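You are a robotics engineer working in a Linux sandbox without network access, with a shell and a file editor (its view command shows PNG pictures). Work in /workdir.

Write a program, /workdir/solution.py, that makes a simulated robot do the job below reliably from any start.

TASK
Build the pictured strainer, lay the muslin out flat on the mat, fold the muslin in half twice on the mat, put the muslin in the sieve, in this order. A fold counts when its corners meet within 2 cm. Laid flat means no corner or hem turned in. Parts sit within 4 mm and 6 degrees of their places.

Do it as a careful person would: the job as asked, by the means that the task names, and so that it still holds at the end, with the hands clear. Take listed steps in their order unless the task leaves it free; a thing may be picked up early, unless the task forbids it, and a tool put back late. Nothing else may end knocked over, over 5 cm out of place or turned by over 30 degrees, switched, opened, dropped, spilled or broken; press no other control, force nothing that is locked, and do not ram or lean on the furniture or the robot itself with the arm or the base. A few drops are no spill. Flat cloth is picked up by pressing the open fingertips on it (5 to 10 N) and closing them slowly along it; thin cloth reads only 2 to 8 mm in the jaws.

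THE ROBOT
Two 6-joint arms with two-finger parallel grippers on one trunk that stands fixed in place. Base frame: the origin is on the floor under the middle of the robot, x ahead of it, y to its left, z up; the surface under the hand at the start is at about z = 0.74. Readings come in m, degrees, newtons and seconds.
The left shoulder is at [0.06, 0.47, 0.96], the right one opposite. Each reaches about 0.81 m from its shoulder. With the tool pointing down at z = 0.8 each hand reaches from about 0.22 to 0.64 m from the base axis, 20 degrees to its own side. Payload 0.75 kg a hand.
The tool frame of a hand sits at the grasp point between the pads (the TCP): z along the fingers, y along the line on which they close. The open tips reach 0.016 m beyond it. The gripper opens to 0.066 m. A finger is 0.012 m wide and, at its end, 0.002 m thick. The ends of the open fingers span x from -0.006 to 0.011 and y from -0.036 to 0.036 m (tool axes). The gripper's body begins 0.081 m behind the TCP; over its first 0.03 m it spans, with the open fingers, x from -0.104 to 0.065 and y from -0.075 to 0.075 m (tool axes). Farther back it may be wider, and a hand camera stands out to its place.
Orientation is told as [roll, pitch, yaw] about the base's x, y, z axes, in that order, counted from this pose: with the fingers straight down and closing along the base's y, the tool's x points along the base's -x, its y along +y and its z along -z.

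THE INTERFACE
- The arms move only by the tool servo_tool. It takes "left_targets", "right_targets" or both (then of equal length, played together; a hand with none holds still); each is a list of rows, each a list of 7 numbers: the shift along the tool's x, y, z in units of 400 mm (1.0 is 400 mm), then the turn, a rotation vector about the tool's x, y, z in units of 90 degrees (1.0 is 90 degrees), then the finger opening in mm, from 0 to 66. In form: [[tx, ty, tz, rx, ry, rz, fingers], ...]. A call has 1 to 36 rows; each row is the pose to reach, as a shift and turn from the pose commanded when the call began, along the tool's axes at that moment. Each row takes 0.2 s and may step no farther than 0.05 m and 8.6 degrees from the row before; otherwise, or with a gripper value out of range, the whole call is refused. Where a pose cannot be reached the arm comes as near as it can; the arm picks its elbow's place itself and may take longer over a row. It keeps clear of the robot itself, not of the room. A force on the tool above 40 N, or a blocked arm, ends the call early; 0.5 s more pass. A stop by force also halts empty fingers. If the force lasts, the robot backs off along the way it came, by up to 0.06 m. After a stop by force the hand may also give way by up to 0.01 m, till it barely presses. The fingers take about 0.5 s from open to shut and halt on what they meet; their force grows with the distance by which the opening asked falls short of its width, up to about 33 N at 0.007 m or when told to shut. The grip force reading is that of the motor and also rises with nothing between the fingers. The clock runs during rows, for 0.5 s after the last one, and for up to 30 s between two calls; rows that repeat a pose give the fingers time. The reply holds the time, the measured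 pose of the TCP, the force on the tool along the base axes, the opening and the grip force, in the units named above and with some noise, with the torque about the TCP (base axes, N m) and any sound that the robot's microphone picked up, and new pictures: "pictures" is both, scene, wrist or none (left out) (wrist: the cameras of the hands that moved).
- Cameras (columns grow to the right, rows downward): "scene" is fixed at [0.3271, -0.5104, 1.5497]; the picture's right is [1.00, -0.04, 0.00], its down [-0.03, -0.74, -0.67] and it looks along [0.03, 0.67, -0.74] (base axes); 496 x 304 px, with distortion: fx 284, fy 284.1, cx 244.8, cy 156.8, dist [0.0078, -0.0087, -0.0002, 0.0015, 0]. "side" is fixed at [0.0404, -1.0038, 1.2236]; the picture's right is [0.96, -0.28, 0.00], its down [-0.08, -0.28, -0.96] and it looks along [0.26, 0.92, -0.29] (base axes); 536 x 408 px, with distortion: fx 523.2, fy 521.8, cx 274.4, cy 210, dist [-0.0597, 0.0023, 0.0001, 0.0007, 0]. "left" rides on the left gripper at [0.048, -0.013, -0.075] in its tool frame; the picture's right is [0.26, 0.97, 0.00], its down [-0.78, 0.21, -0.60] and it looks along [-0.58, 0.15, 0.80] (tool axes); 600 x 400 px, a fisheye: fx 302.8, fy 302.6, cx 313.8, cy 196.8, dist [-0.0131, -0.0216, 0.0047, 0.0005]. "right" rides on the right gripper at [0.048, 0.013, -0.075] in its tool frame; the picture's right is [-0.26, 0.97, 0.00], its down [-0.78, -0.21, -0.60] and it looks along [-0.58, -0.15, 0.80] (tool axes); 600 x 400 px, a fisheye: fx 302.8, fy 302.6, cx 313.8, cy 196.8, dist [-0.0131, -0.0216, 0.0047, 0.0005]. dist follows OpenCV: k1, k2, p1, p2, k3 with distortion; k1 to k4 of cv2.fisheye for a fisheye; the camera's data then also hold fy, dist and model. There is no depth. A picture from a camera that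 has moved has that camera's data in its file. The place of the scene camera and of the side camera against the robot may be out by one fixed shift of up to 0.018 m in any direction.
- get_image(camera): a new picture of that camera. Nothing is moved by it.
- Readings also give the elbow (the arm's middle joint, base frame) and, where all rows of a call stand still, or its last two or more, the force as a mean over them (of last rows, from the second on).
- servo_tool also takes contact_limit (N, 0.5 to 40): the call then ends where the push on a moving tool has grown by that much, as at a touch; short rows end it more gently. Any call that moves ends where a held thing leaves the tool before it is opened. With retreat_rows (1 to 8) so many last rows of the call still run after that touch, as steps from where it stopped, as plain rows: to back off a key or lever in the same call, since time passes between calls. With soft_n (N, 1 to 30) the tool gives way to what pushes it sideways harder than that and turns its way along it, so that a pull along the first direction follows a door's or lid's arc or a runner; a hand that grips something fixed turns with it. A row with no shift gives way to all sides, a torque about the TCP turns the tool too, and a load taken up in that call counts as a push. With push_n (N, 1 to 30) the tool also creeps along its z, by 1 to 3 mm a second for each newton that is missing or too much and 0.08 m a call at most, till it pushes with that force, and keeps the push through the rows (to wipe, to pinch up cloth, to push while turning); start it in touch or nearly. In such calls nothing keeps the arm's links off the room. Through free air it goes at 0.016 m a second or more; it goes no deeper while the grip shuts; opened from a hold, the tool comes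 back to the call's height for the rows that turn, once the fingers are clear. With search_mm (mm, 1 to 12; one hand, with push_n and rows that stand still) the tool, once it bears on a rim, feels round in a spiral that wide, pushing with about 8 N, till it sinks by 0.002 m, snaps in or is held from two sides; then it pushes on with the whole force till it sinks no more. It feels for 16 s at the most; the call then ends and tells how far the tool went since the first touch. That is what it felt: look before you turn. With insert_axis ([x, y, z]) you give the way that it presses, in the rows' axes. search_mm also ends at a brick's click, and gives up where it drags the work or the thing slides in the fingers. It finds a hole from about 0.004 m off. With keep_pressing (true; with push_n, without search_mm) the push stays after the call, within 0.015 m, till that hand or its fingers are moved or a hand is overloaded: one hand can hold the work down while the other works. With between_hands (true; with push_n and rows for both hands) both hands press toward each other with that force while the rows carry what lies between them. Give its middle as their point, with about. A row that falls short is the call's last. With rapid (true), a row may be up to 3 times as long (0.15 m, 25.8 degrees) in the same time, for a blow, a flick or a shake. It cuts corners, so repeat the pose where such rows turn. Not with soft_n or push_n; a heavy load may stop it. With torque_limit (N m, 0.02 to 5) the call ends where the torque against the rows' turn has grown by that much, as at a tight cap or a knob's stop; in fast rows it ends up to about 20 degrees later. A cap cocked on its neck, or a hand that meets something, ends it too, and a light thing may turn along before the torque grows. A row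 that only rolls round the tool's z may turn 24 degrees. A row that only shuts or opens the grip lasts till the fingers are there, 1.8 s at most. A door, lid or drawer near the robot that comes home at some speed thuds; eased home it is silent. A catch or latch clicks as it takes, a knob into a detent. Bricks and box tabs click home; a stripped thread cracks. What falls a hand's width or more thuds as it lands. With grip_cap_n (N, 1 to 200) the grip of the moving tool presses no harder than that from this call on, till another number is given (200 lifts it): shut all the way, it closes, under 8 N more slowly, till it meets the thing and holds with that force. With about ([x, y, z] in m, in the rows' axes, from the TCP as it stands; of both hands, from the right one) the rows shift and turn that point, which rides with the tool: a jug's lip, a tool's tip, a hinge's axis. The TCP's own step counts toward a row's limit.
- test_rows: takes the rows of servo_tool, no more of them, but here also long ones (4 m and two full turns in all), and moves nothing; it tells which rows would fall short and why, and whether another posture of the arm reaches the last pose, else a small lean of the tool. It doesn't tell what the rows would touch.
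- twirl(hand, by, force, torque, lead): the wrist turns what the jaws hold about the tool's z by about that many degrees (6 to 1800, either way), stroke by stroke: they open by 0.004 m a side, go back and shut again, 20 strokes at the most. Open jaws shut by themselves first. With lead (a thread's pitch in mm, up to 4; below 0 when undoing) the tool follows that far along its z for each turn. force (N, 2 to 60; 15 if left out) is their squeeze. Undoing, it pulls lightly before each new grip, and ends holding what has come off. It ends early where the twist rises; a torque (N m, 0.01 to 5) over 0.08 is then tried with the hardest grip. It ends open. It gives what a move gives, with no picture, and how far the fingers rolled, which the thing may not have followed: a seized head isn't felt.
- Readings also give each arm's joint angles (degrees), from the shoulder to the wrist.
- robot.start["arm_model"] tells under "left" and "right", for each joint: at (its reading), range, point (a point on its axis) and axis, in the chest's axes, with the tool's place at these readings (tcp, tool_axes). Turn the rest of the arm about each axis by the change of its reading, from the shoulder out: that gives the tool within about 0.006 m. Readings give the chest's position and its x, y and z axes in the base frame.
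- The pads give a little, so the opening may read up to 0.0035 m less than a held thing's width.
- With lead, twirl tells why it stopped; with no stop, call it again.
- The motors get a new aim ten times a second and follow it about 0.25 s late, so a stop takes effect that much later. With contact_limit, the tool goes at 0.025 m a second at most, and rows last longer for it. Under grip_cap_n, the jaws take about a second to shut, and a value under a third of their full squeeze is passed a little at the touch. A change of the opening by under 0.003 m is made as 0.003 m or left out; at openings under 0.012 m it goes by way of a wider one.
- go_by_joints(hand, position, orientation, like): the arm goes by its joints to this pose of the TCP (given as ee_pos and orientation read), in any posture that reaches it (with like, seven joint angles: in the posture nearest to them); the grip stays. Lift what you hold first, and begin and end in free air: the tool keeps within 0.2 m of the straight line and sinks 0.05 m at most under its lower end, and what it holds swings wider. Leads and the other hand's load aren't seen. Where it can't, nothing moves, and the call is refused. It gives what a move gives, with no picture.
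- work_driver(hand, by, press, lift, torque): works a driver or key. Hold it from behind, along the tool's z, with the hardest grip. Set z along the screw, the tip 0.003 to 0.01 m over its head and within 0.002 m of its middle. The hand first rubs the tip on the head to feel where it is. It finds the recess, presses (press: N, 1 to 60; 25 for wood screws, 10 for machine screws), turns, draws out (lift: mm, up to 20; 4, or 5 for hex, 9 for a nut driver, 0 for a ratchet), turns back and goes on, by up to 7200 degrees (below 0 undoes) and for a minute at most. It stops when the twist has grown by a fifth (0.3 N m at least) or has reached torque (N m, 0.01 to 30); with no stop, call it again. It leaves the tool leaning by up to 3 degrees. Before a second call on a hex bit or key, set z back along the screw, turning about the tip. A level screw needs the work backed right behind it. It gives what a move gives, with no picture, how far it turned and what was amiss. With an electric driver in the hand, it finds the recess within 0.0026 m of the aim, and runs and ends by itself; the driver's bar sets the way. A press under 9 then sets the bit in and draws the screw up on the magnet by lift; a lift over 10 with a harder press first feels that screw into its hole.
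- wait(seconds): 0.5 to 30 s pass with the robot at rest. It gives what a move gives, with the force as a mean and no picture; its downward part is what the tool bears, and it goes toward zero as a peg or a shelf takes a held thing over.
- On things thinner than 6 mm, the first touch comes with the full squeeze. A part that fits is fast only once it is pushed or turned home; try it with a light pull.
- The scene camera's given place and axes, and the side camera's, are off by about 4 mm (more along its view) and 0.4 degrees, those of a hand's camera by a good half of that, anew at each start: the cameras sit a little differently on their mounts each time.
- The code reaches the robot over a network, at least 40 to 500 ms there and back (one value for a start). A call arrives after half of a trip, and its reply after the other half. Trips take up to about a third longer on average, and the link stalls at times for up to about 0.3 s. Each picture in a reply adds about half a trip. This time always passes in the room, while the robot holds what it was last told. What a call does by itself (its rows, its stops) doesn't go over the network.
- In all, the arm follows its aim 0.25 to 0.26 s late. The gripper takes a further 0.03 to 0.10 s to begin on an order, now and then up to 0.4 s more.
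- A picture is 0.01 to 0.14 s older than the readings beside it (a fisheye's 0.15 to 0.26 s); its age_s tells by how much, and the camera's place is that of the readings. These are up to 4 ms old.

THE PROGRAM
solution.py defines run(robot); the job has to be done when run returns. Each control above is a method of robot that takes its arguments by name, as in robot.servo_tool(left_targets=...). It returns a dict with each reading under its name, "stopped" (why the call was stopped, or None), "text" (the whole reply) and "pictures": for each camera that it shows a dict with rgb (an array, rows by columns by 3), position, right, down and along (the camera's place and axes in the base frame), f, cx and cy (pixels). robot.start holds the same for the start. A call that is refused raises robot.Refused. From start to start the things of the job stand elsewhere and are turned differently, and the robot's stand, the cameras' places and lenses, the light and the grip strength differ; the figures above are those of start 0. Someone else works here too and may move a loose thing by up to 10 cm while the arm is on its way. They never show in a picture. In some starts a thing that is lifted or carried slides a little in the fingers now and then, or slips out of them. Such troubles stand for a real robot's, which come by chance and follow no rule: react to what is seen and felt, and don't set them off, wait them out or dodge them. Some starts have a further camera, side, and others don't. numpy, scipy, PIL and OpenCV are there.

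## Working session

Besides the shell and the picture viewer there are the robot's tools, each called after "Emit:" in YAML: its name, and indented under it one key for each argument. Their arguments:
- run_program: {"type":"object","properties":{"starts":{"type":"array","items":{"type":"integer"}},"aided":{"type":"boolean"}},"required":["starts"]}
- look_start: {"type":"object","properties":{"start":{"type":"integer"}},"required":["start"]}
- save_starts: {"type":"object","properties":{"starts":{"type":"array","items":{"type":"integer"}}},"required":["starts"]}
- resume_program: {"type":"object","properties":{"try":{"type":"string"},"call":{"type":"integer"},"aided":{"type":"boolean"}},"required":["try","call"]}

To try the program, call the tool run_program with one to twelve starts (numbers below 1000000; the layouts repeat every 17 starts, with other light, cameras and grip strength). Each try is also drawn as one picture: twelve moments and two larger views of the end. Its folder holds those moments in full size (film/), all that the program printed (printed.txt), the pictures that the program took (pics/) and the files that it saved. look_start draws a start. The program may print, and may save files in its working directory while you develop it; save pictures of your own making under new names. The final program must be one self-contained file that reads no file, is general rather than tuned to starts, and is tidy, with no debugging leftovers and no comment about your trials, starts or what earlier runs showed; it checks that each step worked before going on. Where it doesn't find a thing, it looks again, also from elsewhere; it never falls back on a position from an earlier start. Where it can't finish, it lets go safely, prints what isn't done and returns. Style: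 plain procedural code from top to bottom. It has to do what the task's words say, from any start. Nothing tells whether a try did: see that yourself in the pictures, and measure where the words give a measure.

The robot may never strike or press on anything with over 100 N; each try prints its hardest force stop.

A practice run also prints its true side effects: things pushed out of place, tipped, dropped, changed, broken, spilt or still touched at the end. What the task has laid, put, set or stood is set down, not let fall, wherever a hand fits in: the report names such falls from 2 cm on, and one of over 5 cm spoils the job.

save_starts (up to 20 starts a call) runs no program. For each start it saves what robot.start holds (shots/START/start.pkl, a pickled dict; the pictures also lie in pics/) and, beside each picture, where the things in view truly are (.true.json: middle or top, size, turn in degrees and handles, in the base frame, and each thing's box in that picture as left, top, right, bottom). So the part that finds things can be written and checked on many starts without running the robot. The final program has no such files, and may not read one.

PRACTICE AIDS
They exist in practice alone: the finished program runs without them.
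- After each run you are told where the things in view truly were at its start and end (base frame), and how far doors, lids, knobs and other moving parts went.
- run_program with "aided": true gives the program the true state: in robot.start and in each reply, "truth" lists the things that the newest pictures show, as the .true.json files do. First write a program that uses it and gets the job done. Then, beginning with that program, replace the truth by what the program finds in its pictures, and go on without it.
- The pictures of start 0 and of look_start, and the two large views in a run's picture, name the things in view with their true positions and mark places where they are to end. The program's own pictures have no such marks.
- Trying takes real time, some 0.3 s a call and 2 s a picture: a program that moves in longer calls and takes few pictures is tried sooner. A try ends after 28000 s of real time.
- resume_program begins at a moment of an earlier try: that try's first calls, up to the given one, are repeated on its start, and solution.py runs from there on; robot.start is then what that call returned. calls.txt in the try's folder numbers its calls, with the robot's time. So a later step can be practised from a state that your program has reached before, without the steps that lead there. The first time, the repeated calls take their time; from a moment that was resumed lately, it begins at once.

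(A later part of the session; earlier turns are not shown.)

```bash
cd /workdir && cat src/35_filter.py src/40_space.py src/45_map.py
```

```text
# ---------------------------------------------------------------- calibration
# One Kalman filter holds, for each arm, its six joint errors, the error of its camera's mount
# and that of its height over the table, and for each thing that stands upright its place (x, y, z of its top) and its turn.

ARM_DOUBT = np.r_[np.radians([0.8, 0.8, 0.8, 2.0, 2.0, 2.0]), [0.003] * 3, np.radians([0.3] * 3), 0.008]
JITTER = spread([0.0004] * 3, np.radians([0.1] * 3))


def new_world(robot):
    start = robot.start
    w = {"robot": robot, "state": np.zeros(26), "doubt": spread(ARM_DOUBT, ARM_DOUBT), "slots": {}, "blocks": {}}
    for hand in HANDS:
        w[hand] = new_arm(start, hand)
    take_readings(w, start)
    for hand in HANDS:
        picture = start["pictures"][hand]
        left, _, right = np.linalg.svd(np.c_[picture["right"], picture["down"], picture["along"]])
        w[hand]["mount"] = inv(w[hand]["read"]) @ pose(left @ right, picture["position"])
        w[hand]["aim"] = w[hand]["read"]
    return w


def place_of(w, name, state=None):
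    first = w["slots"][name]
    return upright(*(w["state"] if state is None else state)[first:first + 4])


def assume(w, name, T, across=0.015, height=0.0004, turn=0.1):
    """Start afresh with a thing at about this pose."""
    if name not in w["slots"]:
        w["slots"][name] = len(w["state"])
        w["state"], w["doubt"] = np.pad(w["state"], (0, 4)), np.pad(w["doubt"], (0, 4))
    own = slice(w["slots"][name], w["slots"][name] + 4)
    w["state"][own] = [*T[:3, 3], yaw_of(T)]
    w["doubt"][own, :] = w["doubt"][:, own] = 0
    w["doubt"][own, own] = spread([across, across, height, turn])


def loosen(w, name, across, turn, height=0.0):
    """Allow for a thing having been nudged."""
    own = slice(w["slots"][name], w["slots"][name] + 4)
    w["doubt"][own, own] += spread([across, across, height, turn])


def linearise(w, view, predict, state):
    """A predicted pose in the camera frame, how it changes with the state, and its scatter from picture to picture."""
    T = predict(state)
    J = np.zeros((6, len(state)))
    first = 13 * HANDS.index(view["hand"])
    for k in [*range(first, first + 13), *range(26, len(state))]:
        nudged = state.copy()
        nudged[k] += 1e-6
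        J[:, k] = to6(inv(T) @ predict(nudged)) / 1e-6
    in_tool = mount(w, view["hand"], state) @ T
    wrist = pose(p=(0, 0, -0.1))
    G = np.stack([to6(inv(in_tool) @ wrist @ from6(d * 1e-6) @ inv(wrist) @ in_tool) / 1e-6 for d in np.eye(6)], 1)
    return T, J, G @ JITTER @ G.T


def reaches_for(view, T, doubt, shape):
    """Search widths in pixels, from what the doubt allows down to a fine one."""
    points = shape(inv(T)[:3, 3])[::7, :3]
    root = np.linalg.cholesky(doubt + 1e-14 * np.eye(6))
    shifts = [project(view, apply(T @ from6(column), points)) - project(view, apply(T, points)) for column in root.T]
    width = 2.5 * np.median(np.sqrt(sum((shift ** 2).sum(1) for shift in shifts)))
    return [reach for reach in (18, 12, 8, 5) if reach < 1.5 * width] + [4, 3, 2, 2]


def absorb(w, view, predict, fit):
    """Update the filter with a fitted pose, unless it is too far from what was expected."""
    state = w["state"].copy()
    for _ in range(3):
        T, J, scatter = linearise(w, view, predict, state)
        weight = fit["information"] @ np.linalg.inv(np.eye(6) + scatter @ fit["information"])
        weight = weight @ np.linalg.inv(np.eye(6) + J @ w["doubt"] @ J.T @ weight)
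        surprise = to6(inv(T) @ fit["pose"]) + J @ (state - w["state"])
        gain = w["doubt"] @ J.T @ weight
        state = w["state"] + gain @ surprise
    fit["surprise"] = float(surprise @ weight @ surprise)
    if fit["surprise"] > 45:
        return False
    doubt = w["doubt"] - gain @ J @ w["doubt"]
    w["state"], w["doubt"] = state, (doubt + doubt.T) / 2
    view["camera"] = camera_pose(w, view)
    return True


def observe(w, view, name, shape, seen_at=None, share=0.62, hits=25):
    """Fit an upright thing where it is expected in the view, or roughly seen, and learn from it; give the fit if it was there."""
    def predict(state):
        return inv(camera_pose(w, view, state)) @ place_of(w, name, state)

    guess, J, scatter = linearise(w, view, predict, w["state"])
    doubt = J @ w["doubt"] @ J.T + scatter
    guess = guess if seen_at is None else inv(view["camera"]) @ seen_at
    fit = fit_outline(view, guess, shape, doubt, reaches_for(view, guess, doubt, shape))
    good = fit["share"] >= share and fit["hits"] >= hits and absorb(w, view, predict, fit)
    w["last_fit"] = fit  # DEV
    if not w.get("quiet"): print("observe", name, view["hand"], good, fit["hits"], round(fit["share"], 2), round(fit.get("surprise", -1), 1), w["state"][w["slots"][name]:][:4])  # DEV
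    return fit if good else None


# ---------------------------------------------------------------- room to move

TIP = np.array([0.002, 0.0, 0.015])
HAND_BALLS = np.array([[0.003, 0, -0.015, 0.016], [0.003, -0.02, -0.05, 0.024], [0.003, 0.02, -0.05, 0.024],
                       [0, -0.052, -0.088, 0.028], [0, 0, -0.088, 0.03], [0, 0.052, -0.088, 0.028],
                       [0.045, 0, -0.086, 0.024], [-0.05, 0, -0.13, 0.026], [-0.092, 0, -0.122, 0.03],
                       [0, 0, -0.13, 0.042], [0, 0, -0.17, 0.04], [0, 0, -0.2, 0.04]])


def at_tip(R, point):
    """The tool's pose with these axes and its fingertips at the point."""
    return pose(R, np.asarray(point, float) - R @ TIP)


def tip_of(T):
    return apply(T, TIP)


def leaning(yaw, way, lean):
    """Tool axes with the fingers pointing down and, by the angle `lean`, toward the bearing `way`."""
    return rot(heading(way - np.pi / 2) * lean) @ tool_axes(yaw)


def outward(w, hand, point):
    return bearing(np.asarray(point) - w[hand]["points"][1])


def arm_balls(w, hand, T):
    """Balls (x, y, z, radius) that cover the hand at T and its forearm."""
    shoulder, wrist = w[hand]["points"][1], apply(T, [0, 0, -0.2])
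    span = wrist - shoulder
    rise = np.sqrt(max(0.303 ** 2 - span @ span / 4, 0.0))
    elbow = shoulder + span / 2 + rise * unit(UP - unit(span) * unit(span)[2])
    forearm = wrist + np.linspace(0.15, 1.0, 6)[:, None] * (elbow - wrist)
    return np.vstack([np.c_[apply(T, HAND_BALLS[:, :3]), HAND_BALLS[:, 3]], np.c_[forearm, np.full(6, 0.045)]])


def room_left(balls, blocks):
    """The least gap between the balls and upright blocks, each given as (pose of its top, half length, half width)."""
    gaps = [balls[3:, 2] - balls[3:, 3] - TABLE]
    for top, half_x, half_y in blocks:
        local = apply(inv(top), balls[:, :3])
        beyond = np.c_[np.abs(local[:, :2]) - [half_x, half_y], local[:, 2]]
        gaps.append(np.linalg.norm(np.maximum(beyond, 0), axis=1) - balls[:, 3])
    return min(gap.min() for gap in gaps)


def gap_between(a, b):
    return (np.linalg.norm(a[:, None, :3] - b[None, :, :3], axis=2) - a[:, None, 3] - b[None, :, 3]).min()


def fits(w, hand, T, margin=0.012):
    """Whether the arm can hold the tool at T with joints to spare, clear of what stands on the table."""
    if np.linalg.norm(apply(T, [0, 0, -0.2]) - w[hand]["points"][1]) > 0.585:
        return False
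    return room_left(arm_balls(w, hand, T), w["blocks"].values()) > margin and reachable(w[hand], T)


def hold_pose(w, hand, point, yaw, blocks=True):
    """The most upright pose that fits with the fingertips at the point and this yaw, or None."""
    way = outward(w, hand, point)
    for lean in np.radians(np.arange(0, 66, 5)):
        for turn in (0.0, np.pi, 0.8, -0.8, 2.3, -2.3) if 0 < lean < 0.55 else (0.0,):
            T = at_tip(leaning(yaw, way + turn, lean), point)
            if fits(w, hand, T, 0.012 if blocks else -1.0):
                return T
    return None


def watch_pose(w, hand, target, turn, distance, least=0.0, ahead=0.3):
    """A pose that fits, from which the hand's camera looks down on the target as steeply as it can."""
    way = outward(w, hand, target)
    in_tool = w[hand]["mount"][:3, 3] + distance * np.array([-np.sin(ahead), 0.0, np.cos(ahead)])
    for lean in np.arange(least, 1.1, 0.07):
        R = rot(heading(way - np.pi / 2) * lean) @ tool_axes(way + turn, ahead)
        T = pose(R, np.asarray(target, float) - R @ in_tool)
        if fits(w, hand, T, 0.03):
            return T
    return None


def park(w, hand):
    return pose(tool_axes(-SIDES[hand] * 1.3, -0.2), [0.32, SIDES[hand] * 0.33, 1.05])


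def clearance(w, poses):
    """The least gap that the hands, at these poses or where they are, leave to each other and to what stands there."""
    balls = [arm_balls(w, hand, poses[hand] if hand in poses else tool(w, hand)) for hand in HANDS]
    return min(gap_between(*balls), *(room_left(own, w["blocks"].values()) for own in balls))


def tightest(w, starts, route):
    paths, still = lay_path(w, starts, route, 0.04), {hand: tool(w, hand) for hand in HANDS}
    return min(clearance(w, {**still, **dict(zip(paths, poses))}) for poses in zip(*paths.values()))


def travel(w, goals, then=None, **options):
    """Take the hands to their goals through free air, by a detour if the straight way is too tight."""
    regain_aims(w, goals)
    starts = {hand: tool(w, hand) for hand in goals}
    enough, routes = min(0.02, clearance(w, goals) - 0.002, clearance(w, starts) - 0.002), []
    for aside, up in ((0, 0), (0.04, 0), (0, 0.06), (0.08, 0), (0.06, 0.08), (0.12, 0.04), (0, 0.16), (0.12, 0.16)):
        route = {hand: [shifted(T, [0, SIDES[hand] * aside, up]) for T in (starts[hand], goal) if aside or up] + [goal]
                 for hand, goal in goals.items()}
        routes.append((tightest(w, starts, route), route))
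        if routes[-1][0] >= enough:
            break
    route = max(routes, key=lambda pair: pair[0])[1]
    if max(r[0] for r in routes) < enough: print("TIGHT", max(r[0] for r in routes))  # DEV
    return move_hands(w, {hand: route[hand] + (then[hand] if then else []) for hand in goals}, **{"step": 0.042, **options})


def learn_touch(w, hand, height, doubt=0.0007):
    """Update the filter with the fingertips being at this height."""
    def tip_height(state):
        return tip_of(tool(w, hand, state=state))[2]

    J = np.array([tip_height(w["state"] + 1e-6 * d) - tip_height(w["state"]) for d in np.eye(len(w["state"]))]) / 1e-6
    gain = w["doubt"] @ J / (J @ w["doubt"] @ J + doubt ** 2)
    print("touch", hand, (tip_height(w["state"]) - height) * 1e3, np.sqrt(J @ w["doubt"] @ J) * 1e3)  # DEV
    w["state"] = w["state"] + gain * (height - tip_height(w["state"]))
    w["doubt"] = w["doubt"] - np.outer(gain, J @ w["doubt"])


def press(w, force, openings):
    """Bear down with this force where the tools are, while each hand's fingers take its openings."""
    aims = within_row_limits(w, {hand: [pressing_aim(w[hand], w[hand]["q"], force)] * len(own) for hand, own in openings.items()})
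    return play(w, aims, {hand: [own[0]] * (len(aims[hand]) - len(own)) + own for hand, own in openings.items()})


def watch(w, poses):
    """Go to these poses with open fingers and take a view from each."""
    if not travel(w, poses, grip=OPEN, pictures="wrist"):
        rise(w, poses, 0.06)
        travel(w, poses, grip=OPEN, pictures="wrist")
    pictures = w["reply"]["pictures"]
    return [make_view(w, hand, pictures[hand]) if hand in pictures else look(w, hand) for hand in poses]


def rise(w, hands, height, **options):
    return move_hands(w, {hand: [raised(tool(w, hand), height)] for hand in hands}, **options)


def touch_down(w, poses):
    """Lower the tools to these poses, and on by small steps until something holds them back."""
    goals = {hand: raised(T, -0.003) for hand, T in poses.items()}
    for _ in range(8):
        move_hands(w, {hand: [T] for hand, T in goals.items()}, step=0.005)
        print("down", *[(h, round(miss_of(w, h, T, TIP)[2] * 1e3, 1), w[h]["force"][2]) for h, T in goals.items()])  # DEV
        goals = {hand: raised(T, -0.004) for hand, T in goals.items() if miss_of(w, hand, T, TIP)[2] < 0.002}
        if not goals:
            break


def feel_height(w, spots, height):
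    """Touch a bare surface of known height with the shut fingertips, to learn where these are."""
    travel(w, {hand: raised(T, 0.07) for hand, T in spots.items()}, {hand: [raised(T, 0.018)] for hand, T in spots.items()},
           grip=0.0, learn=True)
    touch_down(w, {hand: raised(T, 0.009) for hand, T in spots.items()})
    press(w, 6.0, dict.fromkeys(spots, [0.0] * 2))
    for hand in spots:
        learn_touch(w, hand, height)
    rise(w, spots, 0.07)


# ---------------------------------------------------------------- the table from above
# A map is an array over the table: its rows run along x and its columns along y.

CELL = 0.0015
MAP_START, MAP_END = np.array([0.18, -0.48]), np.array([0.78, 0.86])
MAP_XY = np.stack(np.meshgrid(*map(np.arange, MAP_START, MAP_END, [CELL, CELL]), indexing="ij"), -1)


def overhead(view, z):
    """The view's colours laid on the map at height z, and which cells it sees."""
    coarse = MAP_START + CELL * (np.stack(np.indices(-(-np.array(MAP_XY.shape[:2]) // 4)), -1) * 4 + 1.5)
    local = apply(inv(view["camera"]), np.dstack([coarse, np.full(coarse.shape[:2], z)]))
    uv = cv2.resize(project(view, local), None, fx=4, fy=4)[:MAP_XY.shape[0], :MAP_XY.shape[1]]
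    near = np.linalg.norm(MAP_XY - view["camera"][:2, 3], axis=2) < 2.0 * (view["camera"][2, 3] - z)
    return sample(view["smooth"], uv), (sample(view["free"], uv, cv2.INTER_NEAREST) > 0) & near


def covered(T, half_x, half_y):
    """The cells inside a rectangle."""
    local = (MAP_XY - T[:2, 3]) @ T[:2, :2]
    return (np.abs(local[..., 0]) < half_x) & (np.abs(local[..., 1]) < half_y)


def tidy(mask, opening=2, closing=2):
    mask = cv2.morphologyEx(mask.astype(np.uint8), cv2.MORPH_OPEN, disc(opening))
    return cv2.morphologyEx(mask, cv2.MORPH_CLOSE, disc(closing))


def patches(mask):
    """The outlines of a map's patches, counter-clockwise and in metres, largest first, each with its area."""
    found = []
    for contour in cv2.findContours(mask.astype(np.uint8), cv2.RETR_EXTERNAL, cv2.CHAIN_APPROX_NONE)[0]:
        points = MAP_START + CELL * contour[:, 0, ::-1]
        area = cv2.contourArea(points.astype(np.float32), True)
        found.append((abs(area), points if area > 0 else points[::-1]))
    return sorted(found, key=lambda patch: -patch[0])


def without_surroundings(w, view, above=TABLE, spared=None):
    """A copy of the view with the other arm masked, and what stands higher than `above`."""
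    view = dict(view, free=view["free"].copy(), camera=camera_pose(w, view))
    to_camera = inv(view["camera"])
    for *middle, radius in view["other arm"]:
        hide(view, apply(to_camera, middle + 1.4 * radius * np.vstack([np.eye(3), -np.eye(3)])))
    for name, (top, half_x, half_y) in w["blocks"].items():
        if name != spared and top[2, 3] > above:
            corners = [[x, y, z] for x in (-half_x, half_x) for y in (-half_y, half_y) for z in (0, above - top[2, 3])]
            hide(view, apply(to_camera @ top, corners))
    return view
```

```bash
cd /workdir && cat src/50_things.py src/52_find.py
```

```text
# ---------------------------------------------------------------- the rigid things
# A thing's frame lies in the middle of its top; the hopper's on its plate, a post's on its upper shoulder.

MAT_TOP, MAT_HALF = 0.744, 0.15
HOLES = np.array([[x, y, 0.0] for x in (-0.106, 0.106) for y in (-0.06, 0.06)])
POSTS = ["post %d" % k for k in range(1, 5)]


def mat_shape(eye):
    return silhouette(rectangle(MAT_HALF, MAT_HALF, 0, BLUER, 0.01), 0.004, eye)


def base_shape(eye):
    return np.vstack([silhouette(rectangle(0.122, 0.085, 0, BLUER), 0.016, eye)]
                     + [circle(hole, 0.0065, BRIGHTER, 10) for hole in HOLES])


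def dish_shape(_):
    return np.vstack([circle([0, 0, 0], 0.039, unit(np.array([-1, -1, 0.3])), 48), circle([0, 0, 0], 0.036, BRIGHTER, 48)])


def can_shape(_):
    return np.vstack([circle([0, 0, 0], radius, ANY, 40) for radius in (0.028, 0.025)])


def post_shape(eye):
    shoulder, foot = circle([0, 0, 0], 0.009, -BRIGHTER, 24), circle([0, 0, -0.1], 0.009, ANY, 24)
    tip = circle([0, 0, 0.011], 0.0043, ANY, 16)
    return np.vstack([flanks(0.009, -0.098, -0.002, eye, ANY), flanks(0.006, 0.002, 0.009, eye, ANY, 0.002),
                      shoulder[facing(shoulder, eye)], foot[facing(foot, eye)], tip[~facing(tip, eye)]])


def hopper_shape(eye):
    plate = silhouette(rectangle(0.12, 0.096, 0, ANY), 0.002, eye)
    return np.vstack([plate[np.abs(plate[:, 0]) > 0.056]] + [circle(hole, 0.007, ANY, 12) for hole in HOLES])


def sieve_shape(eye):
    inner = rectangle(0.079, 0.079, 0, GREENER)
    return np.vstack([silhouette(rectangle(0.088, 0.088, 0, -GREENER), 0.034, eye), inner[facing(inner, eye)]])


def described(shape, half, top, above, below, period, tint, leeway, rim=1.0):
    """A thing's outline and half sizes, where its frame lies at the start, how far it reaches above and below that,
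    after what turn it looks the same (0 if round), its tint with the leeway, and how wide a rim shows that tint."""
    return {"shape": shape, "half": half, "top": top, "above": above, "below": below, "period": period,
            "tint": np.array(tint), "leeway": np.array(leeway), "rim": rim}


THINGS = {
    "mat": described(mat_shape, (MAT_HALF, MAT_HALF), MAT_TOP, 0, 0.004, np.pi / 2, (0.19, -0.08, -0.55), (0.14, 0.12, 0.4)),
    "base": described(base_shape, (0.122, 0.085), 0.756, 0, 0.016, np.pi, (0.5, -0.3, -0.2), (0.13, 0.16, 0.45)),
    "dish": described(dish_shape, (0.039, 0.039), 0.772, 0, 0.024, 0, (0.4, -1.2, 0.0), (0.25, 0.6, 0.7)),
    "can": described(can_shape, (0.028, 0.028), 0.8, 0, 0.052, 0, (0.21, -0.12, -0.1), (0.11, 0.11, 0.7)),
    "hopper": described(hopper_shape, (0.12, 0.096), 0.806, 0.01, 0.054, np.pi, (0.21, -0.11, 0.15), (0.11, 0.11, 0.5)),
    "sieve": described(sieve_shape, (0.088, 0.088), 0.774, 0, 0.034, np.pi / 2, (-0.25, -0.38, -0.4), (0.25, 0.25, 0.9), 0.009),
    **dict.fromkeys(POSTS, described(post_shape, (0.009, 0.009), 0.86, 0.011, 0.111, 0, (0.38, -0.45, -0.1), (0.2, 0.3, 0.7)))}


def tints(colour):
    """Log ratios of red and of blue to green, and the log of green."""
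    logs = np.log(colour + 6.0)
    return np.stack([logs[..., 0] - logs[..., 1], logs[..., 2] - logs[..., 1], logs[..., 1]], -1)


def likeness(view, colour, thing):
    """From 0 to 1, how much colours in a view are like a thing's; tints count from that of the table."""
    if "table" not in view:
        table, seen = overhead(view, TABLE)
        own = tints(table[seen][::5]) if seen.any() else np.zeros((1, 3))
        blueness = own[:, 1] - own[:, 0]
        view["table"] = np.median(own[blueness >= np.percentile(blueness, 95) - 0.12], 0)
    off = (tints(colour) - view["table"] - thing["tint"]) / thing["leeway"]
    return 1 / (1 + (off ** 2).sum(-1) ** 3)


def stencil(thing, yaw, step):
    """Weights that sum to 1 over what shows the thing's tint, and to -1 over a band round it."""
    half = np.array(thing["half"])
    count = int((np.linalg.norm(half) + 0.014) / step)
    local = (np.stack(np.indices((2 * count + 1,) * 2), -1) - count) * step @ rot(UP * yaw)[:2, :2]
    beyond = (np.abs(local) - half).max(2) if thing["period"] else np.linalg.norm(local, axis=2) - half[0]
    inside, band = (beyond < 0) & (beyond > -thing["rim"]), (beyond > 0) & (beyond < 0.014)
    return (inside / inside.sum() - band / band.sum()).astype(np.float32)


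def match_tint(view, thing, z):
    """The poses at height z where the view shows a patch most like the thing, best first."""
    colour, seen = overhead(view, z)
    evidence = ((likeness(view, colour, thing) - 0.5) * seen)[::2, ::2].astype(np.float32)
    yaws = np.arange(0, max(thing["period"], 0.01), 0.07)
    scores = np.array([cv2.filter2D(evidence, -1, stencil(thing, yaw, 2 * CELL), borderType=cv2.BORDER_CONSTANT) for yaw in yaws])
    view["_scores"] = []  # DEV
    return [upright(*xy, z, yaws[scores[:, row, column].argmax()])
            for xy, row, column in peaks(scores.max(0), MAP_XY[::2, ::2], 0.33, 0.04, 2, view["_scores"])]


def peaks(scores, places, least, apart, count, log=[]):
    """The places of the highest scores, with their rows and columns."""
    scores, found = scores.copy(), []
    while len(found) < count and scores.max() > least:
        row, column = np.unravel_index(scores.argmax(), scores.shape)
        log.append(round(float(scores.max()), 2))  # DEV
        found.append((places[row, column], row, column))
        scores[np.linalg.norm(places - places[row, column], axis=2) < apart] = -1
    return found


def match_posts(views, z):
    """The poses where these views agree best on an upright post with its shoulder at height z."""
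    places, total, count = MAP_XY[:, MAP_XY.shape[1] // 2:], 0.0, 0.0
    for view in views:
        for depth in (-0.034, -0.024, 0.002, 0.008, 0.02, 0.04, 0.06, 0.08, 0.095, 0.118):
            axis = np.dstack([places, np.full(places.shape[:2], z - depth)])
            middle = pixels(view, axis)
            side = pixels(view, axis + 0.009 * unit(np.cross(UP, axis - view["camera"][:3, 3]))) - middle
            colours = [sample(view["smooth"], middle + share * side) for share in (-1.4, -0.6, 0.6, 1.4)]
            edges = [np.minimum(np.linalg.norm(colours[k] - colours[k + 1], axis=2) / 30, 1) for k in (0, 2)]
            wooden = np.minimum(*(likeness(view, colour, THINGS[POSTS[0]]) for colour in colours[1:3]))
            free = sample(view["free"], middle, cv2.INTER_NEAREST)
            total = total + (1.0 if 0 < depth < 0.1 else -1.0) * free * wooden * np.sqrt(edges[0] * edges[1])
            count = count + 0.7 * free
    views[0]["_scores"], views[0]["_map"] = [], total / (count + 7.0)  # DEV
    return [upright(*xy, z) for xy, _, _ in peaks(total / (count + 7.0), places, 0.2, 0.025, 7, views[0]["_scores"])]


# ---------------------------------------------------------------- finding the rigid things

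SURVEY = [((0.35, 0.40), 0.0), ((0.36, 0.64), 1.0), ((0.53, 0.62), 0.0), ((0.50, 0.56), -1.1), ((0.50, 0.40), 0.9),
          ((0.42, 0.10), 0.9), ((0.42, 0.12), -1.2)]
FARTHER = [((0.52, 0.70), 1.0), ((0.32, 0.74), -0.8), ((0.60, 0.45), 0.0), ((0.30, 0.50), 2.2), ((0.50, 0.22), 0.0)]
LANDMARKS = ("base", "hopper", "sieve", "mat")


def note_block(w, name):
    thing = THINGS[name]
    if name != "mat":
        w["blocks"][name] = (raised(place_of(w, name), thing["above"]), *thing["half"])


def spot(w, view, name, seen_at=None, **limits):
    """Look for a thing where it is expected in the view; give the fit if it was there."""
    thing = THINGS[name]
    clear = without_surroundings(w, view, place_of(w, name)[2, 3] + thing["above"] + 0.003, name)
    fit = observe(w, clear, name, thing["shape"], seen_at, **limits)
    view["camera"] = clear["camera"]
    if fit:
        note_block(w, name)
    return fit


def view_of(w, target, turn, distance=0.32, ahead=0.62, hand="left"):
    """Take a view of the target from the nearest of these turns that the arm can do."""
    for own in sorted(np.arange(-2.4, 2.5, 0.3), key=lambda own: abs(own - turn)):
        T = watch_pose(w, hand, target, own, distance, ahead=ahead)
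        if T is not None:
            return watch(w, {hand: T})[0]
    return look(w, hand)


def learn_from_landmarks(w, view):
    """Find the large things by their tints and fit them, which also calibrates the arm."""
    for name in LANDMARKS:
        thing = THINGS[name]
        matches = match_tint(without_surroundings(w, view, np.inf), thing, thing["top"])
        known = name in w["found"]
        if matches and not known:
            assume(w, name, matches[0], 0.05, 0.001 if name == "hopper" else 0.0004, 0.2)
        if matches:
            place = place_of(w, name)
            rough = upright(*matches[0][:3, 3], yaw_of(place) + wrap(yaw_of(matches[0]) - yaw_of(place), thing["period"]))
            if spot(w, view, name, rough, hits=25 if name == "mat" else 50):
                w["found"].add(name)
                continue
        if known and len(w["found"]) > 2 and np.trace(w["doubt"][:6, :6]) < 0.03 ** 2:
            spot(w, view, name)


def locate(w, name, views, z, height_doubt):
    """Search these views for a thing at about height z, and take the place that they confirm best; tell whether any did."""
    thing = THINGS[name]
    for view in views:
        view["camera"] = camera_pose(w, view)
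    if name in POSTS:
        others = [w["blocks"][other][0][:2, 3] for other in POSTS if other != name and other in w["blocks"]]
        guesses = [T for T in match_posts(views, z) if all(np.linalg.norm(T[:2, 3] - xy) > 0.025 for xy in others)][:5]
    else:
        guesses = [T for view in views for T in match_tint(view, thing, z)]
    assume(w, name, upright(0, 0, z))
    before, best = (w["state"], w["doubt"]), (0.0, None)
    w["quiet"] = True  # DEV
    for T in guesses:
        w["state"], w["doubt"] = before[0].copy(), before[1].copy()
        assume(w, name, T, 0.005, height_doubt, 0.05)
        fits_seen = [fit for view in views if (fit := spot(w, view, name, share=0.68))]
        merit = sum(fit["hits"] * fit["share"] ** 2 for fit in fits_seen) * (len(fits_seen) > 1)
        best = max(best, (merit, (w["state"], w["doubt"])), key=lambda option: option[0])
    w["quiet"] = False  # DEV
    w["state"], w["doubt"] = best[1] or before
    print("locate", name, len(guesses), round(best[0]), w["state"][w["slots"][name]:][:4])  # DEV
    w["blocks"].pop(name, None)
    if best[0] > 0:
        w["found"].add(name)
        note_block(w, name)
    return best[0] > 0


def survey(w):
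    """Look over the table until the arm is calibrated and every rigid thing is found."""
    w["blocks"]["unknown"], w["found"], views = (upright(0.6, 0.4, 0.88), 0.4, 0.6), set(), []
    travel(w, {"right": park(w, "right")})
    for (x, y), turn in SURVEY + FARTHER:
        views.append(view_of(w, [x, y, 0.78], turn))
        unknown = w["blocks"].pop("unknown")
        learn_from_landmarks(w, views[-1])
        if len(views) >= len(SURVEY):
            for name in (name for name in THINGS if name not in w["found"]):
                locate(w, name, views, THINGS[name]["top"], 0.001)
            if len(w["found"]) == len(THINGS):
                w["blocks"]["stand"] = (raised(place_of(w, "hopper"), -0.002), 0.11, 0.095)
                return
        w["blocks"]["unknown"] = unknown
    raise GiveUp("cannot find: " + ", ".join(sorted(set(THINGS) - w["found"])))


def find_again(w, name):
    """Find a thing that is not where it was: look round its last place first, then all over the table."""
    last, thing, views = place_of(w, name), THINGS[name], []
    w["blocks"][name] = (raised(last, thing["above"]), *np.add(thing["half"], 0.08))
    z = min(last[2, 3], thing["top"]) if name not in w["placed"] else last[2, 3]
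    for (x, y), turn in [(last[:2, 3], turn) for turn in (0.7, -0.7, 1.8)] + SURVEY + FARTHER:
        views.append(view_of(w, [x, y, z - thing["below"] / 2], turn))
        if len(views) > 1 and locate(w, name, views[-4:], z, 0.0004 if name in ("base", "mat") else 0.008):
            return
        w["blocks"][name] = (raised(last, thing["above"]), *np.add(thing["half"], 0.08))
    raise GiveUp("cannot find the %s again" % name)
```

```bash
cd /workdir && cat src/55_build.py
```

```text
# ---------------------------------------------------------------- building the strainer

HELD_DOUBT = spread([0.0015, 0.001, 0.003], np.radians([3.0, 3.0, 1.5]))


def grasps_of(w, name):
    """The left tool's poses that grip a part where it stands, each with its lean."""
    place = place_of(w, name)
    if name in POSTS:
        way = outward(w, "left", place[:3, 3])
        return [(pose(R, place[:3, 3] - UP * 0.011 - R @ [0.003, 0, 0]), lean) for lean in (0.0, 0.12, 0.24, 0.36)
                for R in (tool_axes(way + turn, -lean) for turn in np.arange(-1.2, 1.3, 0.3))]
    radius, depth, count = {"dish": (0.0375, 0.013, 12), "can": (0.0265, 0.018, 12), "hopper": (0.0925, -0.0008, 4),
                            "sieve": (0.0835, 0.02, 4)}[name]
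    return [(at_tip(tool_axes(angle + flip), place[:3, 3] + radius * heading(angle) - UP * depth), 0.0)
            for angle in yaw_of(place) + np.arange(count) * 2 * np.pi / count for flip in (-np.pi / 2, np.pi / 2)]


def open_for(name):
    return 38.0 if name in POSTS else 26.0 if name in ("dish", "can", "hopper") else 30.0


def finger_room(w, T, opening):
    """The least gap between the open fingers and what stands there."""
    tips = [[0.003, side * (opening / 2000 + out), z, radius] for side in (-1, 1)
            for out, z, radius in ((0.0, 0.008, 0.008), (0.004, -0.01, 0.013), (0.008, -0.035, 0.018))]
    return room_left(np.c_[apply(T, np.array(tips)[:, :3]), np.array(tips)[:, 3]], w["blocks"].values())


def seat_of(w, job, turn):
    """Where a part belongs, turned by this much."""
    return place_of(w, job["on"]) @ upright(*job["at"], turn)


def choose_grasp(w, job):
    """The grip (the tool's pose in the part's frame) and the turn of the seat that suit both ends of the way."""
    name, options = job["part"], []
    place, period = place_of(w, name), THINGS[name]["period"]
    unturned = wrap(yaw_of(place) - yaw_of(place_of(w, job["on"])))
    for T, lean in grasps_of(w, name):
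        if not (fits(w, "left", T, 0.002) and fits(w, "left", raised(T, 0.035), 0.002)):
            continue
        for turn in np.arange(-np.pi, np.pi, period) if period else unturned + np.array([0.0, 0.7, -0.7]):
            goal = seat_of(w, job, turn) @ inv(place) @ T
            ends = [split_turn(w["left"], end)[2] - outward(w, "left", end[:3, 3]) for end in (T, goal)]
            if fits(w, "left", goal, 0.002) and fits(w, "left", raised(goal, 0.04), 0.002):
                room = min(finger_room(w, T, open_for(name)), room_left(arm_balls(w, "left", T), w["blocks"].values()), 0.02)
                near = max(0.26 - np.linalg.norm(goal[:2, 3] - w["left"]["points"][1][:2]), 0)
                options.append((4 * lean - 60 * room + 8 * near + 0.1 * (ends[0] ** 2 + ends[1] ** 2) + abs(wrap(turn - unturned))
                                + 2 * (abs(ends[1] - ends[0]) > 2) + w["chance"].uniform(0, 0.1), inv(place) @ T, turn))
    if not options:
        raise GiveUp("no way to grip the " + name)
    return min(options, key=lambda option: option[0])[1:]


def last_view(w):
    pictures = w["reply"]["pictures"]
    return make_view(w, "left", pictures["left"]) if "left" in pictures else look(w, "left")


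def take(w, name, grip):
    """Grip a part; give its pose in the tool's frame, or None if it was not there."""
    over = raised(place_of(w, name) @ grip, 0.03 + max(THINGS[name]["above"] - tip_of(grip)[2] - 0.015, 0))
    start = tool(w, "left")
    height = max(start[2, 3], over[2, 3] + 0.03)
    travel(w, {"left": within_reach(w["left"], raised(over, min(height - over[2, 3], 0.06)))}, {"left": [over]},
           grip=open_for(name), learn=True, pictures="wrist")
    loosen(w, name, 0.001, 0.005)
    if not spot(w, last_view(w), name, share=0.55):
        return None
    w["blocks"].pop(name)
    goal = place_of(w, name) @ grip
    move(w, "left", raised(goal, over[2, 3] - goal[2, 3] - 0.012), goal, step=0.012, learn=True)
    settle(w, "left", goal, 0.0012, TIP, 2)
    print("at grasp", miss_of(w, "left", goal, TIP) * 1e3, w["left"]["force"])  # DEV
    held = inv(tool(w, "left")) @ place_of(w, name)
    if np.linalg.norm(miss_of(w, "left", goal, TIP)) < 0.005:
        set_grips(w, ["left"], 0.0)
        print("gripped", w["left"]["opening"], w["reply"]["left_grasp_force"])  # DEV
        if holds(w, name):
            return held
    release(w, name)
    return None


def holds(w, name):
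    """Whether the opening is what the part's wall or shaft gives."""
    width = 0.018 if name in POSTS else 0.009 if name == "sieve" else 0.003
    return max(width - 0.0045, 0.0005) < w["left"]["opening"] < width + 0.004


def release(w, name):
    """Open the fingers and lift them clear."""
    T = tool(w, "left")
    set_grips(w, ["left"], min(open_for(name), 1000 * w["left"]["opening"] + 16))
    for _ in range(3):
        if move(w, "left", raised(T, 0.03), within_reach(w["left"], raised(T, 0.06)), step=0.02):
            break
    regain_aims(w, ["left"])


def pose_in_hand(w, view, name, guess):
    """Fit the held part's pose in the tool's frame, trying slides and tilts if it is not as guessed; or None."""
    shape, to_camera = THINGS[name]["shape"], inv(mount(w, "left"))
    slips = [np.zeros(6)] + [np.r_[0, 0, slide, np.radians([about_x, about_y, 0])] for slide in (0.0, 0.006, 0.012)
                             for about_x, about_y in ((0, 0), (5, 0), (-5, 0), (11, 0), (-11, 0), (0, 6), (0, -6), (0, 13), (0, -13))]
    best = {"share": 0.0, "hits": 0}
    for slip in slips:
        held = pose(p=TIP / 2) @ from6(slip) @ pose(p=-TIP / 2) @ guess
        G = np.stack([to6(inv(held) @ from6(d * 1e-6) @ held) / 1e-6 for d in np.eye(6)], 1)
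        doubt = G @ HELD_DOUBT @ G.T
        fit = fit_outline(view, to_camera @ held, shape, doubt, reaches_for(view, to_camera @ held, doubt, shape))
        best = max(best, fit, key=lambda own: own["share"] * own["hits"])
        if best["share"] > 0.8:
            break
    print("in hand", name, best["hits"], round(best["share"], 2), slip, *([] if best["hits"] == 0 else [(to6(inv(to_camera) @ best["pose"] @ inv(guess)) * [1e3, 1e3, 1e3, 57.3, 57.3, 57.3]).round(1)]), w["left"]["opening"])  # DEV
    return inv(to_camera) @ best["pose"] if best["share"] > 0.5 and best["hits"] > 15 else None


def beyond_block(block, points):
    """How far points lie outside a block, seen from above."""
    top, half_x, half_y = block
    return np.linalg.norm(np.maximum(np.abs(apply(inv(top), points)[..., :2]) - [half_x, half_y], 0), axis=-1)


def footprint(name, place, step=0.01):
    return apply(place, rectangle(*THINGS[name]["half"], 0, ANY, step)[:, :3])


def way_over(w, name, start, seat):
    """The part's poses that lift it clear of the others and bring it over its seat."""
    thing = THINGS[name]
    lifted = raised(start, 0.07 if name == "hopper" else 0.025)
    taller = [block for block in w["blocks"].values() if block[0][2, 3] > lifted[2, 3] - thing["below"]]
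    asides = [shifted(lifted, 0.02 * (k > 0) * heading(k * np.pi / 4)) for k in range(9)]
    aside = max(asides, key=lambda T: min([0.02] + [beyond_block(block, footprint(name, T)).min() for block in taller]))
    swept = np.vstack([footprint(name, between(aside, seat, share)) for share in np.linspace(0, 1, 25)])
    tops = [block[0][2, 3] for block in w["blocks"].values() if beyond_block(block, swept).min() < 0.02]
    height = max(max(tops + [TABLE]) + 0.016 + thing["below"], lifted[2, 3], seat[2, 3] + 0.025)
    return [lifted, raised(aside, min(0.01, height - aside[2, 3])), *(raised(T, height - T[2, 3]) for T in (aside, seat))]


def hide_held(w, view, name, held):
    thing = THINGS[name]
    plan = rectangle(*thing["half"], 0, ANY, 0.04)[:, :3] if thing["period"] else circle([0, 0, 0], thing["half"][0], ANY, 10)[:, :3]
    corners = [[x, y, 0] for x in (-thing["half"][0], thing["half"][0]) for y in (-thing["half"][1], thing["half"][1])]
    plan = np.array(corners) if thing["period"] else 1.05 * plan
    lowest = plan * (0.1 if name == "hopper" else 1) - UP * thing["below"]
    hide(view, apply(inv(mount(w, "left")) @ held, np.vstack([plan + UP * thing["above"], lowest])))


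def aim_afresh(w, job, held):
    """From the last picture, measure the part in the hand and what it goes on; give its pose, or None if it is gone."""
    view, name = last_view(w), job["part"]
    fitted = pose_in_hand(w, view, name, held)
    if fitted is None and not holds(w, name):
        return None
    held = held if fitted is None else fitted
    hide_held(w, view, name, held)
    loosen(w, job["on"], 0.001, 0.003)
    job["seen"] = bool(spot(w, view, job["on"], share=0.55, hits=20))
    return held


def lower_in(w, job, goal, foot):
    """Lower the part from just above its seat until it rests; give how much too high it stays."""
    entry = raised(goal, job["depth"] + 0.003)
    move(w, "left", entry, step=0.006, learn=True)
    settle(w, "left", entry, 0.0006, foot)
    print("at entry", miss_of(w, "left", entry, foot) * 1e3, w["left"]["force"])  # DEV
    for height in (job["depth"] / 2 - 0.001, -0.003):
        move(w, "left", raised(goal, height), step=0.003)
        print("lowered", round(height * 1e3), miss_of(w, "left", goal, foot) * 1e3, w["left"]["force"])  # DEV
        if miss_of(w, "left", goal, foot)[2] > height + 0.0035:
            break
    return miss_of(w, "left", goal, foot)[2]


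def bring(w, job, held, turn):
    """Carry the held part to its seat and set it down; tell whether it stayed in the hand all the way."""
    name = job["part"]
    start = tool(w, "left") @ held
    route = [within_reach(w["left"], T @ inv(held)) for T in way_over(w, name, start, seat_of(w, job, turn))]
    for leg, step in ((route[:1], 0.01), (route[1:], 0.03)):
        for _ in range(3):
            if move(w, "left", *leg, step=step, pictures="wrist" if step > 0.02 else "none") or not holds(w, name):
                break
            regain_aims(w, ["left"])
            leg = leg[-2:]
        if not holds(w, name):
            return False
    part_state(w, name, "over", held)  # DEV
    held = aim_afresh(w, job, held)
    if held is None:
        return False
    part_state(w, name, "measured", held)  # DEV
    for attempt in range(5):
        goal = seat_of(w, job, turn) @ inv(held)
        move(w, "left", raised(goal, job["depth"] + 0.009), step=0.015, learn=True, pictures="wrist")
        held = aim_afresh(w, job, held)
        if held is None:
            return False
        part_state(w, name, "near", held)  # DEV
        goal = shifted(seat_of(w, job, turn) @ inv(held), 0.0012 * (attempt > 1) * heading(2.1 * attempt))
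        foot = apply(held, [0, 0, -0.1 if name in POSTS else 0])
        if lower_in(w, job, goal, foot) < max(job["depth"] / 2, 0.003):
            break
        regain_aims(w, ["left"])
    assume(w, name, upright(*(tool(w, "left") @ held)[:3, 3], yaw_of(seat_of(w, job, turn))), 0.002, 0.003, 0.02)
    release(w, name)
    return True


def sits(w, job):
    """Whether a picture shows the part in its seat."""
    name, thing = job["part"], THINGS[job["part"]]
    note_block(w, name)
    place = place_of(w, name)
    turn = split_turn(w["left"], tool(w, "left"))[2] - outward(w, "left", place[:3, 3])
    for own in (turn, turn - np.sign(turn) * 1.2):
        view = view_of(w, place[:3, 3] - UP * 0.02, own, 0.3 if thing["period"] else 0.19, 0.5)
        loosen(w, job["on"], 0.001, 0.003)
        spot(w, view, job["on"], share=0.55)
        if spot(w, view, name):
            off = inv(seat_of(w, job, 0.0)) @ place_of(w, name)
            print("off seat", name, off[:3, 3] * 1e3, np.degrees(wrap(yaw_of(off), thing["period"] or 7)))  # DEV
            part_state(w, name, "set")  # DEV
            return (np.linalg.norm(off[:2, 3]) < 0.0032 and abs(off[2, 3]) < 0.003
                    and (not thing["period"] or abs(wrap(yaw_of(off), thing["period"])) < 0.07))
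    find_again(w, name)
    return False


def fit_part(w, job):
    """Pick a part up, set it in its seat and check it, several times if need be."""
    name = job["part"]
    for _ in range(5):
        w["blocks"].pop(name, None)
        grip, turn = choose_grasp(w, job)
        note_block(w, name)
        print("PART", name, np.degrees(turn).round(), np.degrees(split_turn(w["left"], place_of(w, name) @ grip)).round(), grip[:3, 3])  # DEV
        held = take(w, name, grip)
        if held is None or not bring(w, job, held, turn):
            rise(w, ["left"], 0.04)
            find_again(w, name)
        elif w["placed"].add(name) or sits(w, job):
            return
    raise GiveUp("the %s does not sit in its place" % name)


def build_strainer(w):
    """Fit the parts in the leaflet's order; a job tells the part, what it goes on and where, and how deep it sinks in."""
    w["placed"] = set()
    fit_part(w, {"part": "dish", "on": "base", "at": (0, 0, 0.018), "depth": 0.006})
    fit_part(w, {"part": "can", "on": "base", "at": (0, 0, 0.049), "depth": 0.0})
    shoulder = w["left"]["points"][1]
    posts = sorted(POSTS, key=lambda name: place_of(w, name)[0, 3])
    holes = sorted(HOLES, key=lambda hole: apply(place_of(w, "base"), hole)[:2] @ [1.0, 0.1])
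    for name, hole in zip(posts, holes):
        fit_part(w, {"part": name, "on": "base", "at": hole + UP * 0.1, "depth": 0.011})
    fit_part(w, {"part": "hopper", "on": "base", "at": (0, 0, 0.102), "depth": 0.011})
    fit_part(w, {"part": "sieve", "on": "hopper", "at": (0, 0, 0.034), "depth": 0.01})
```

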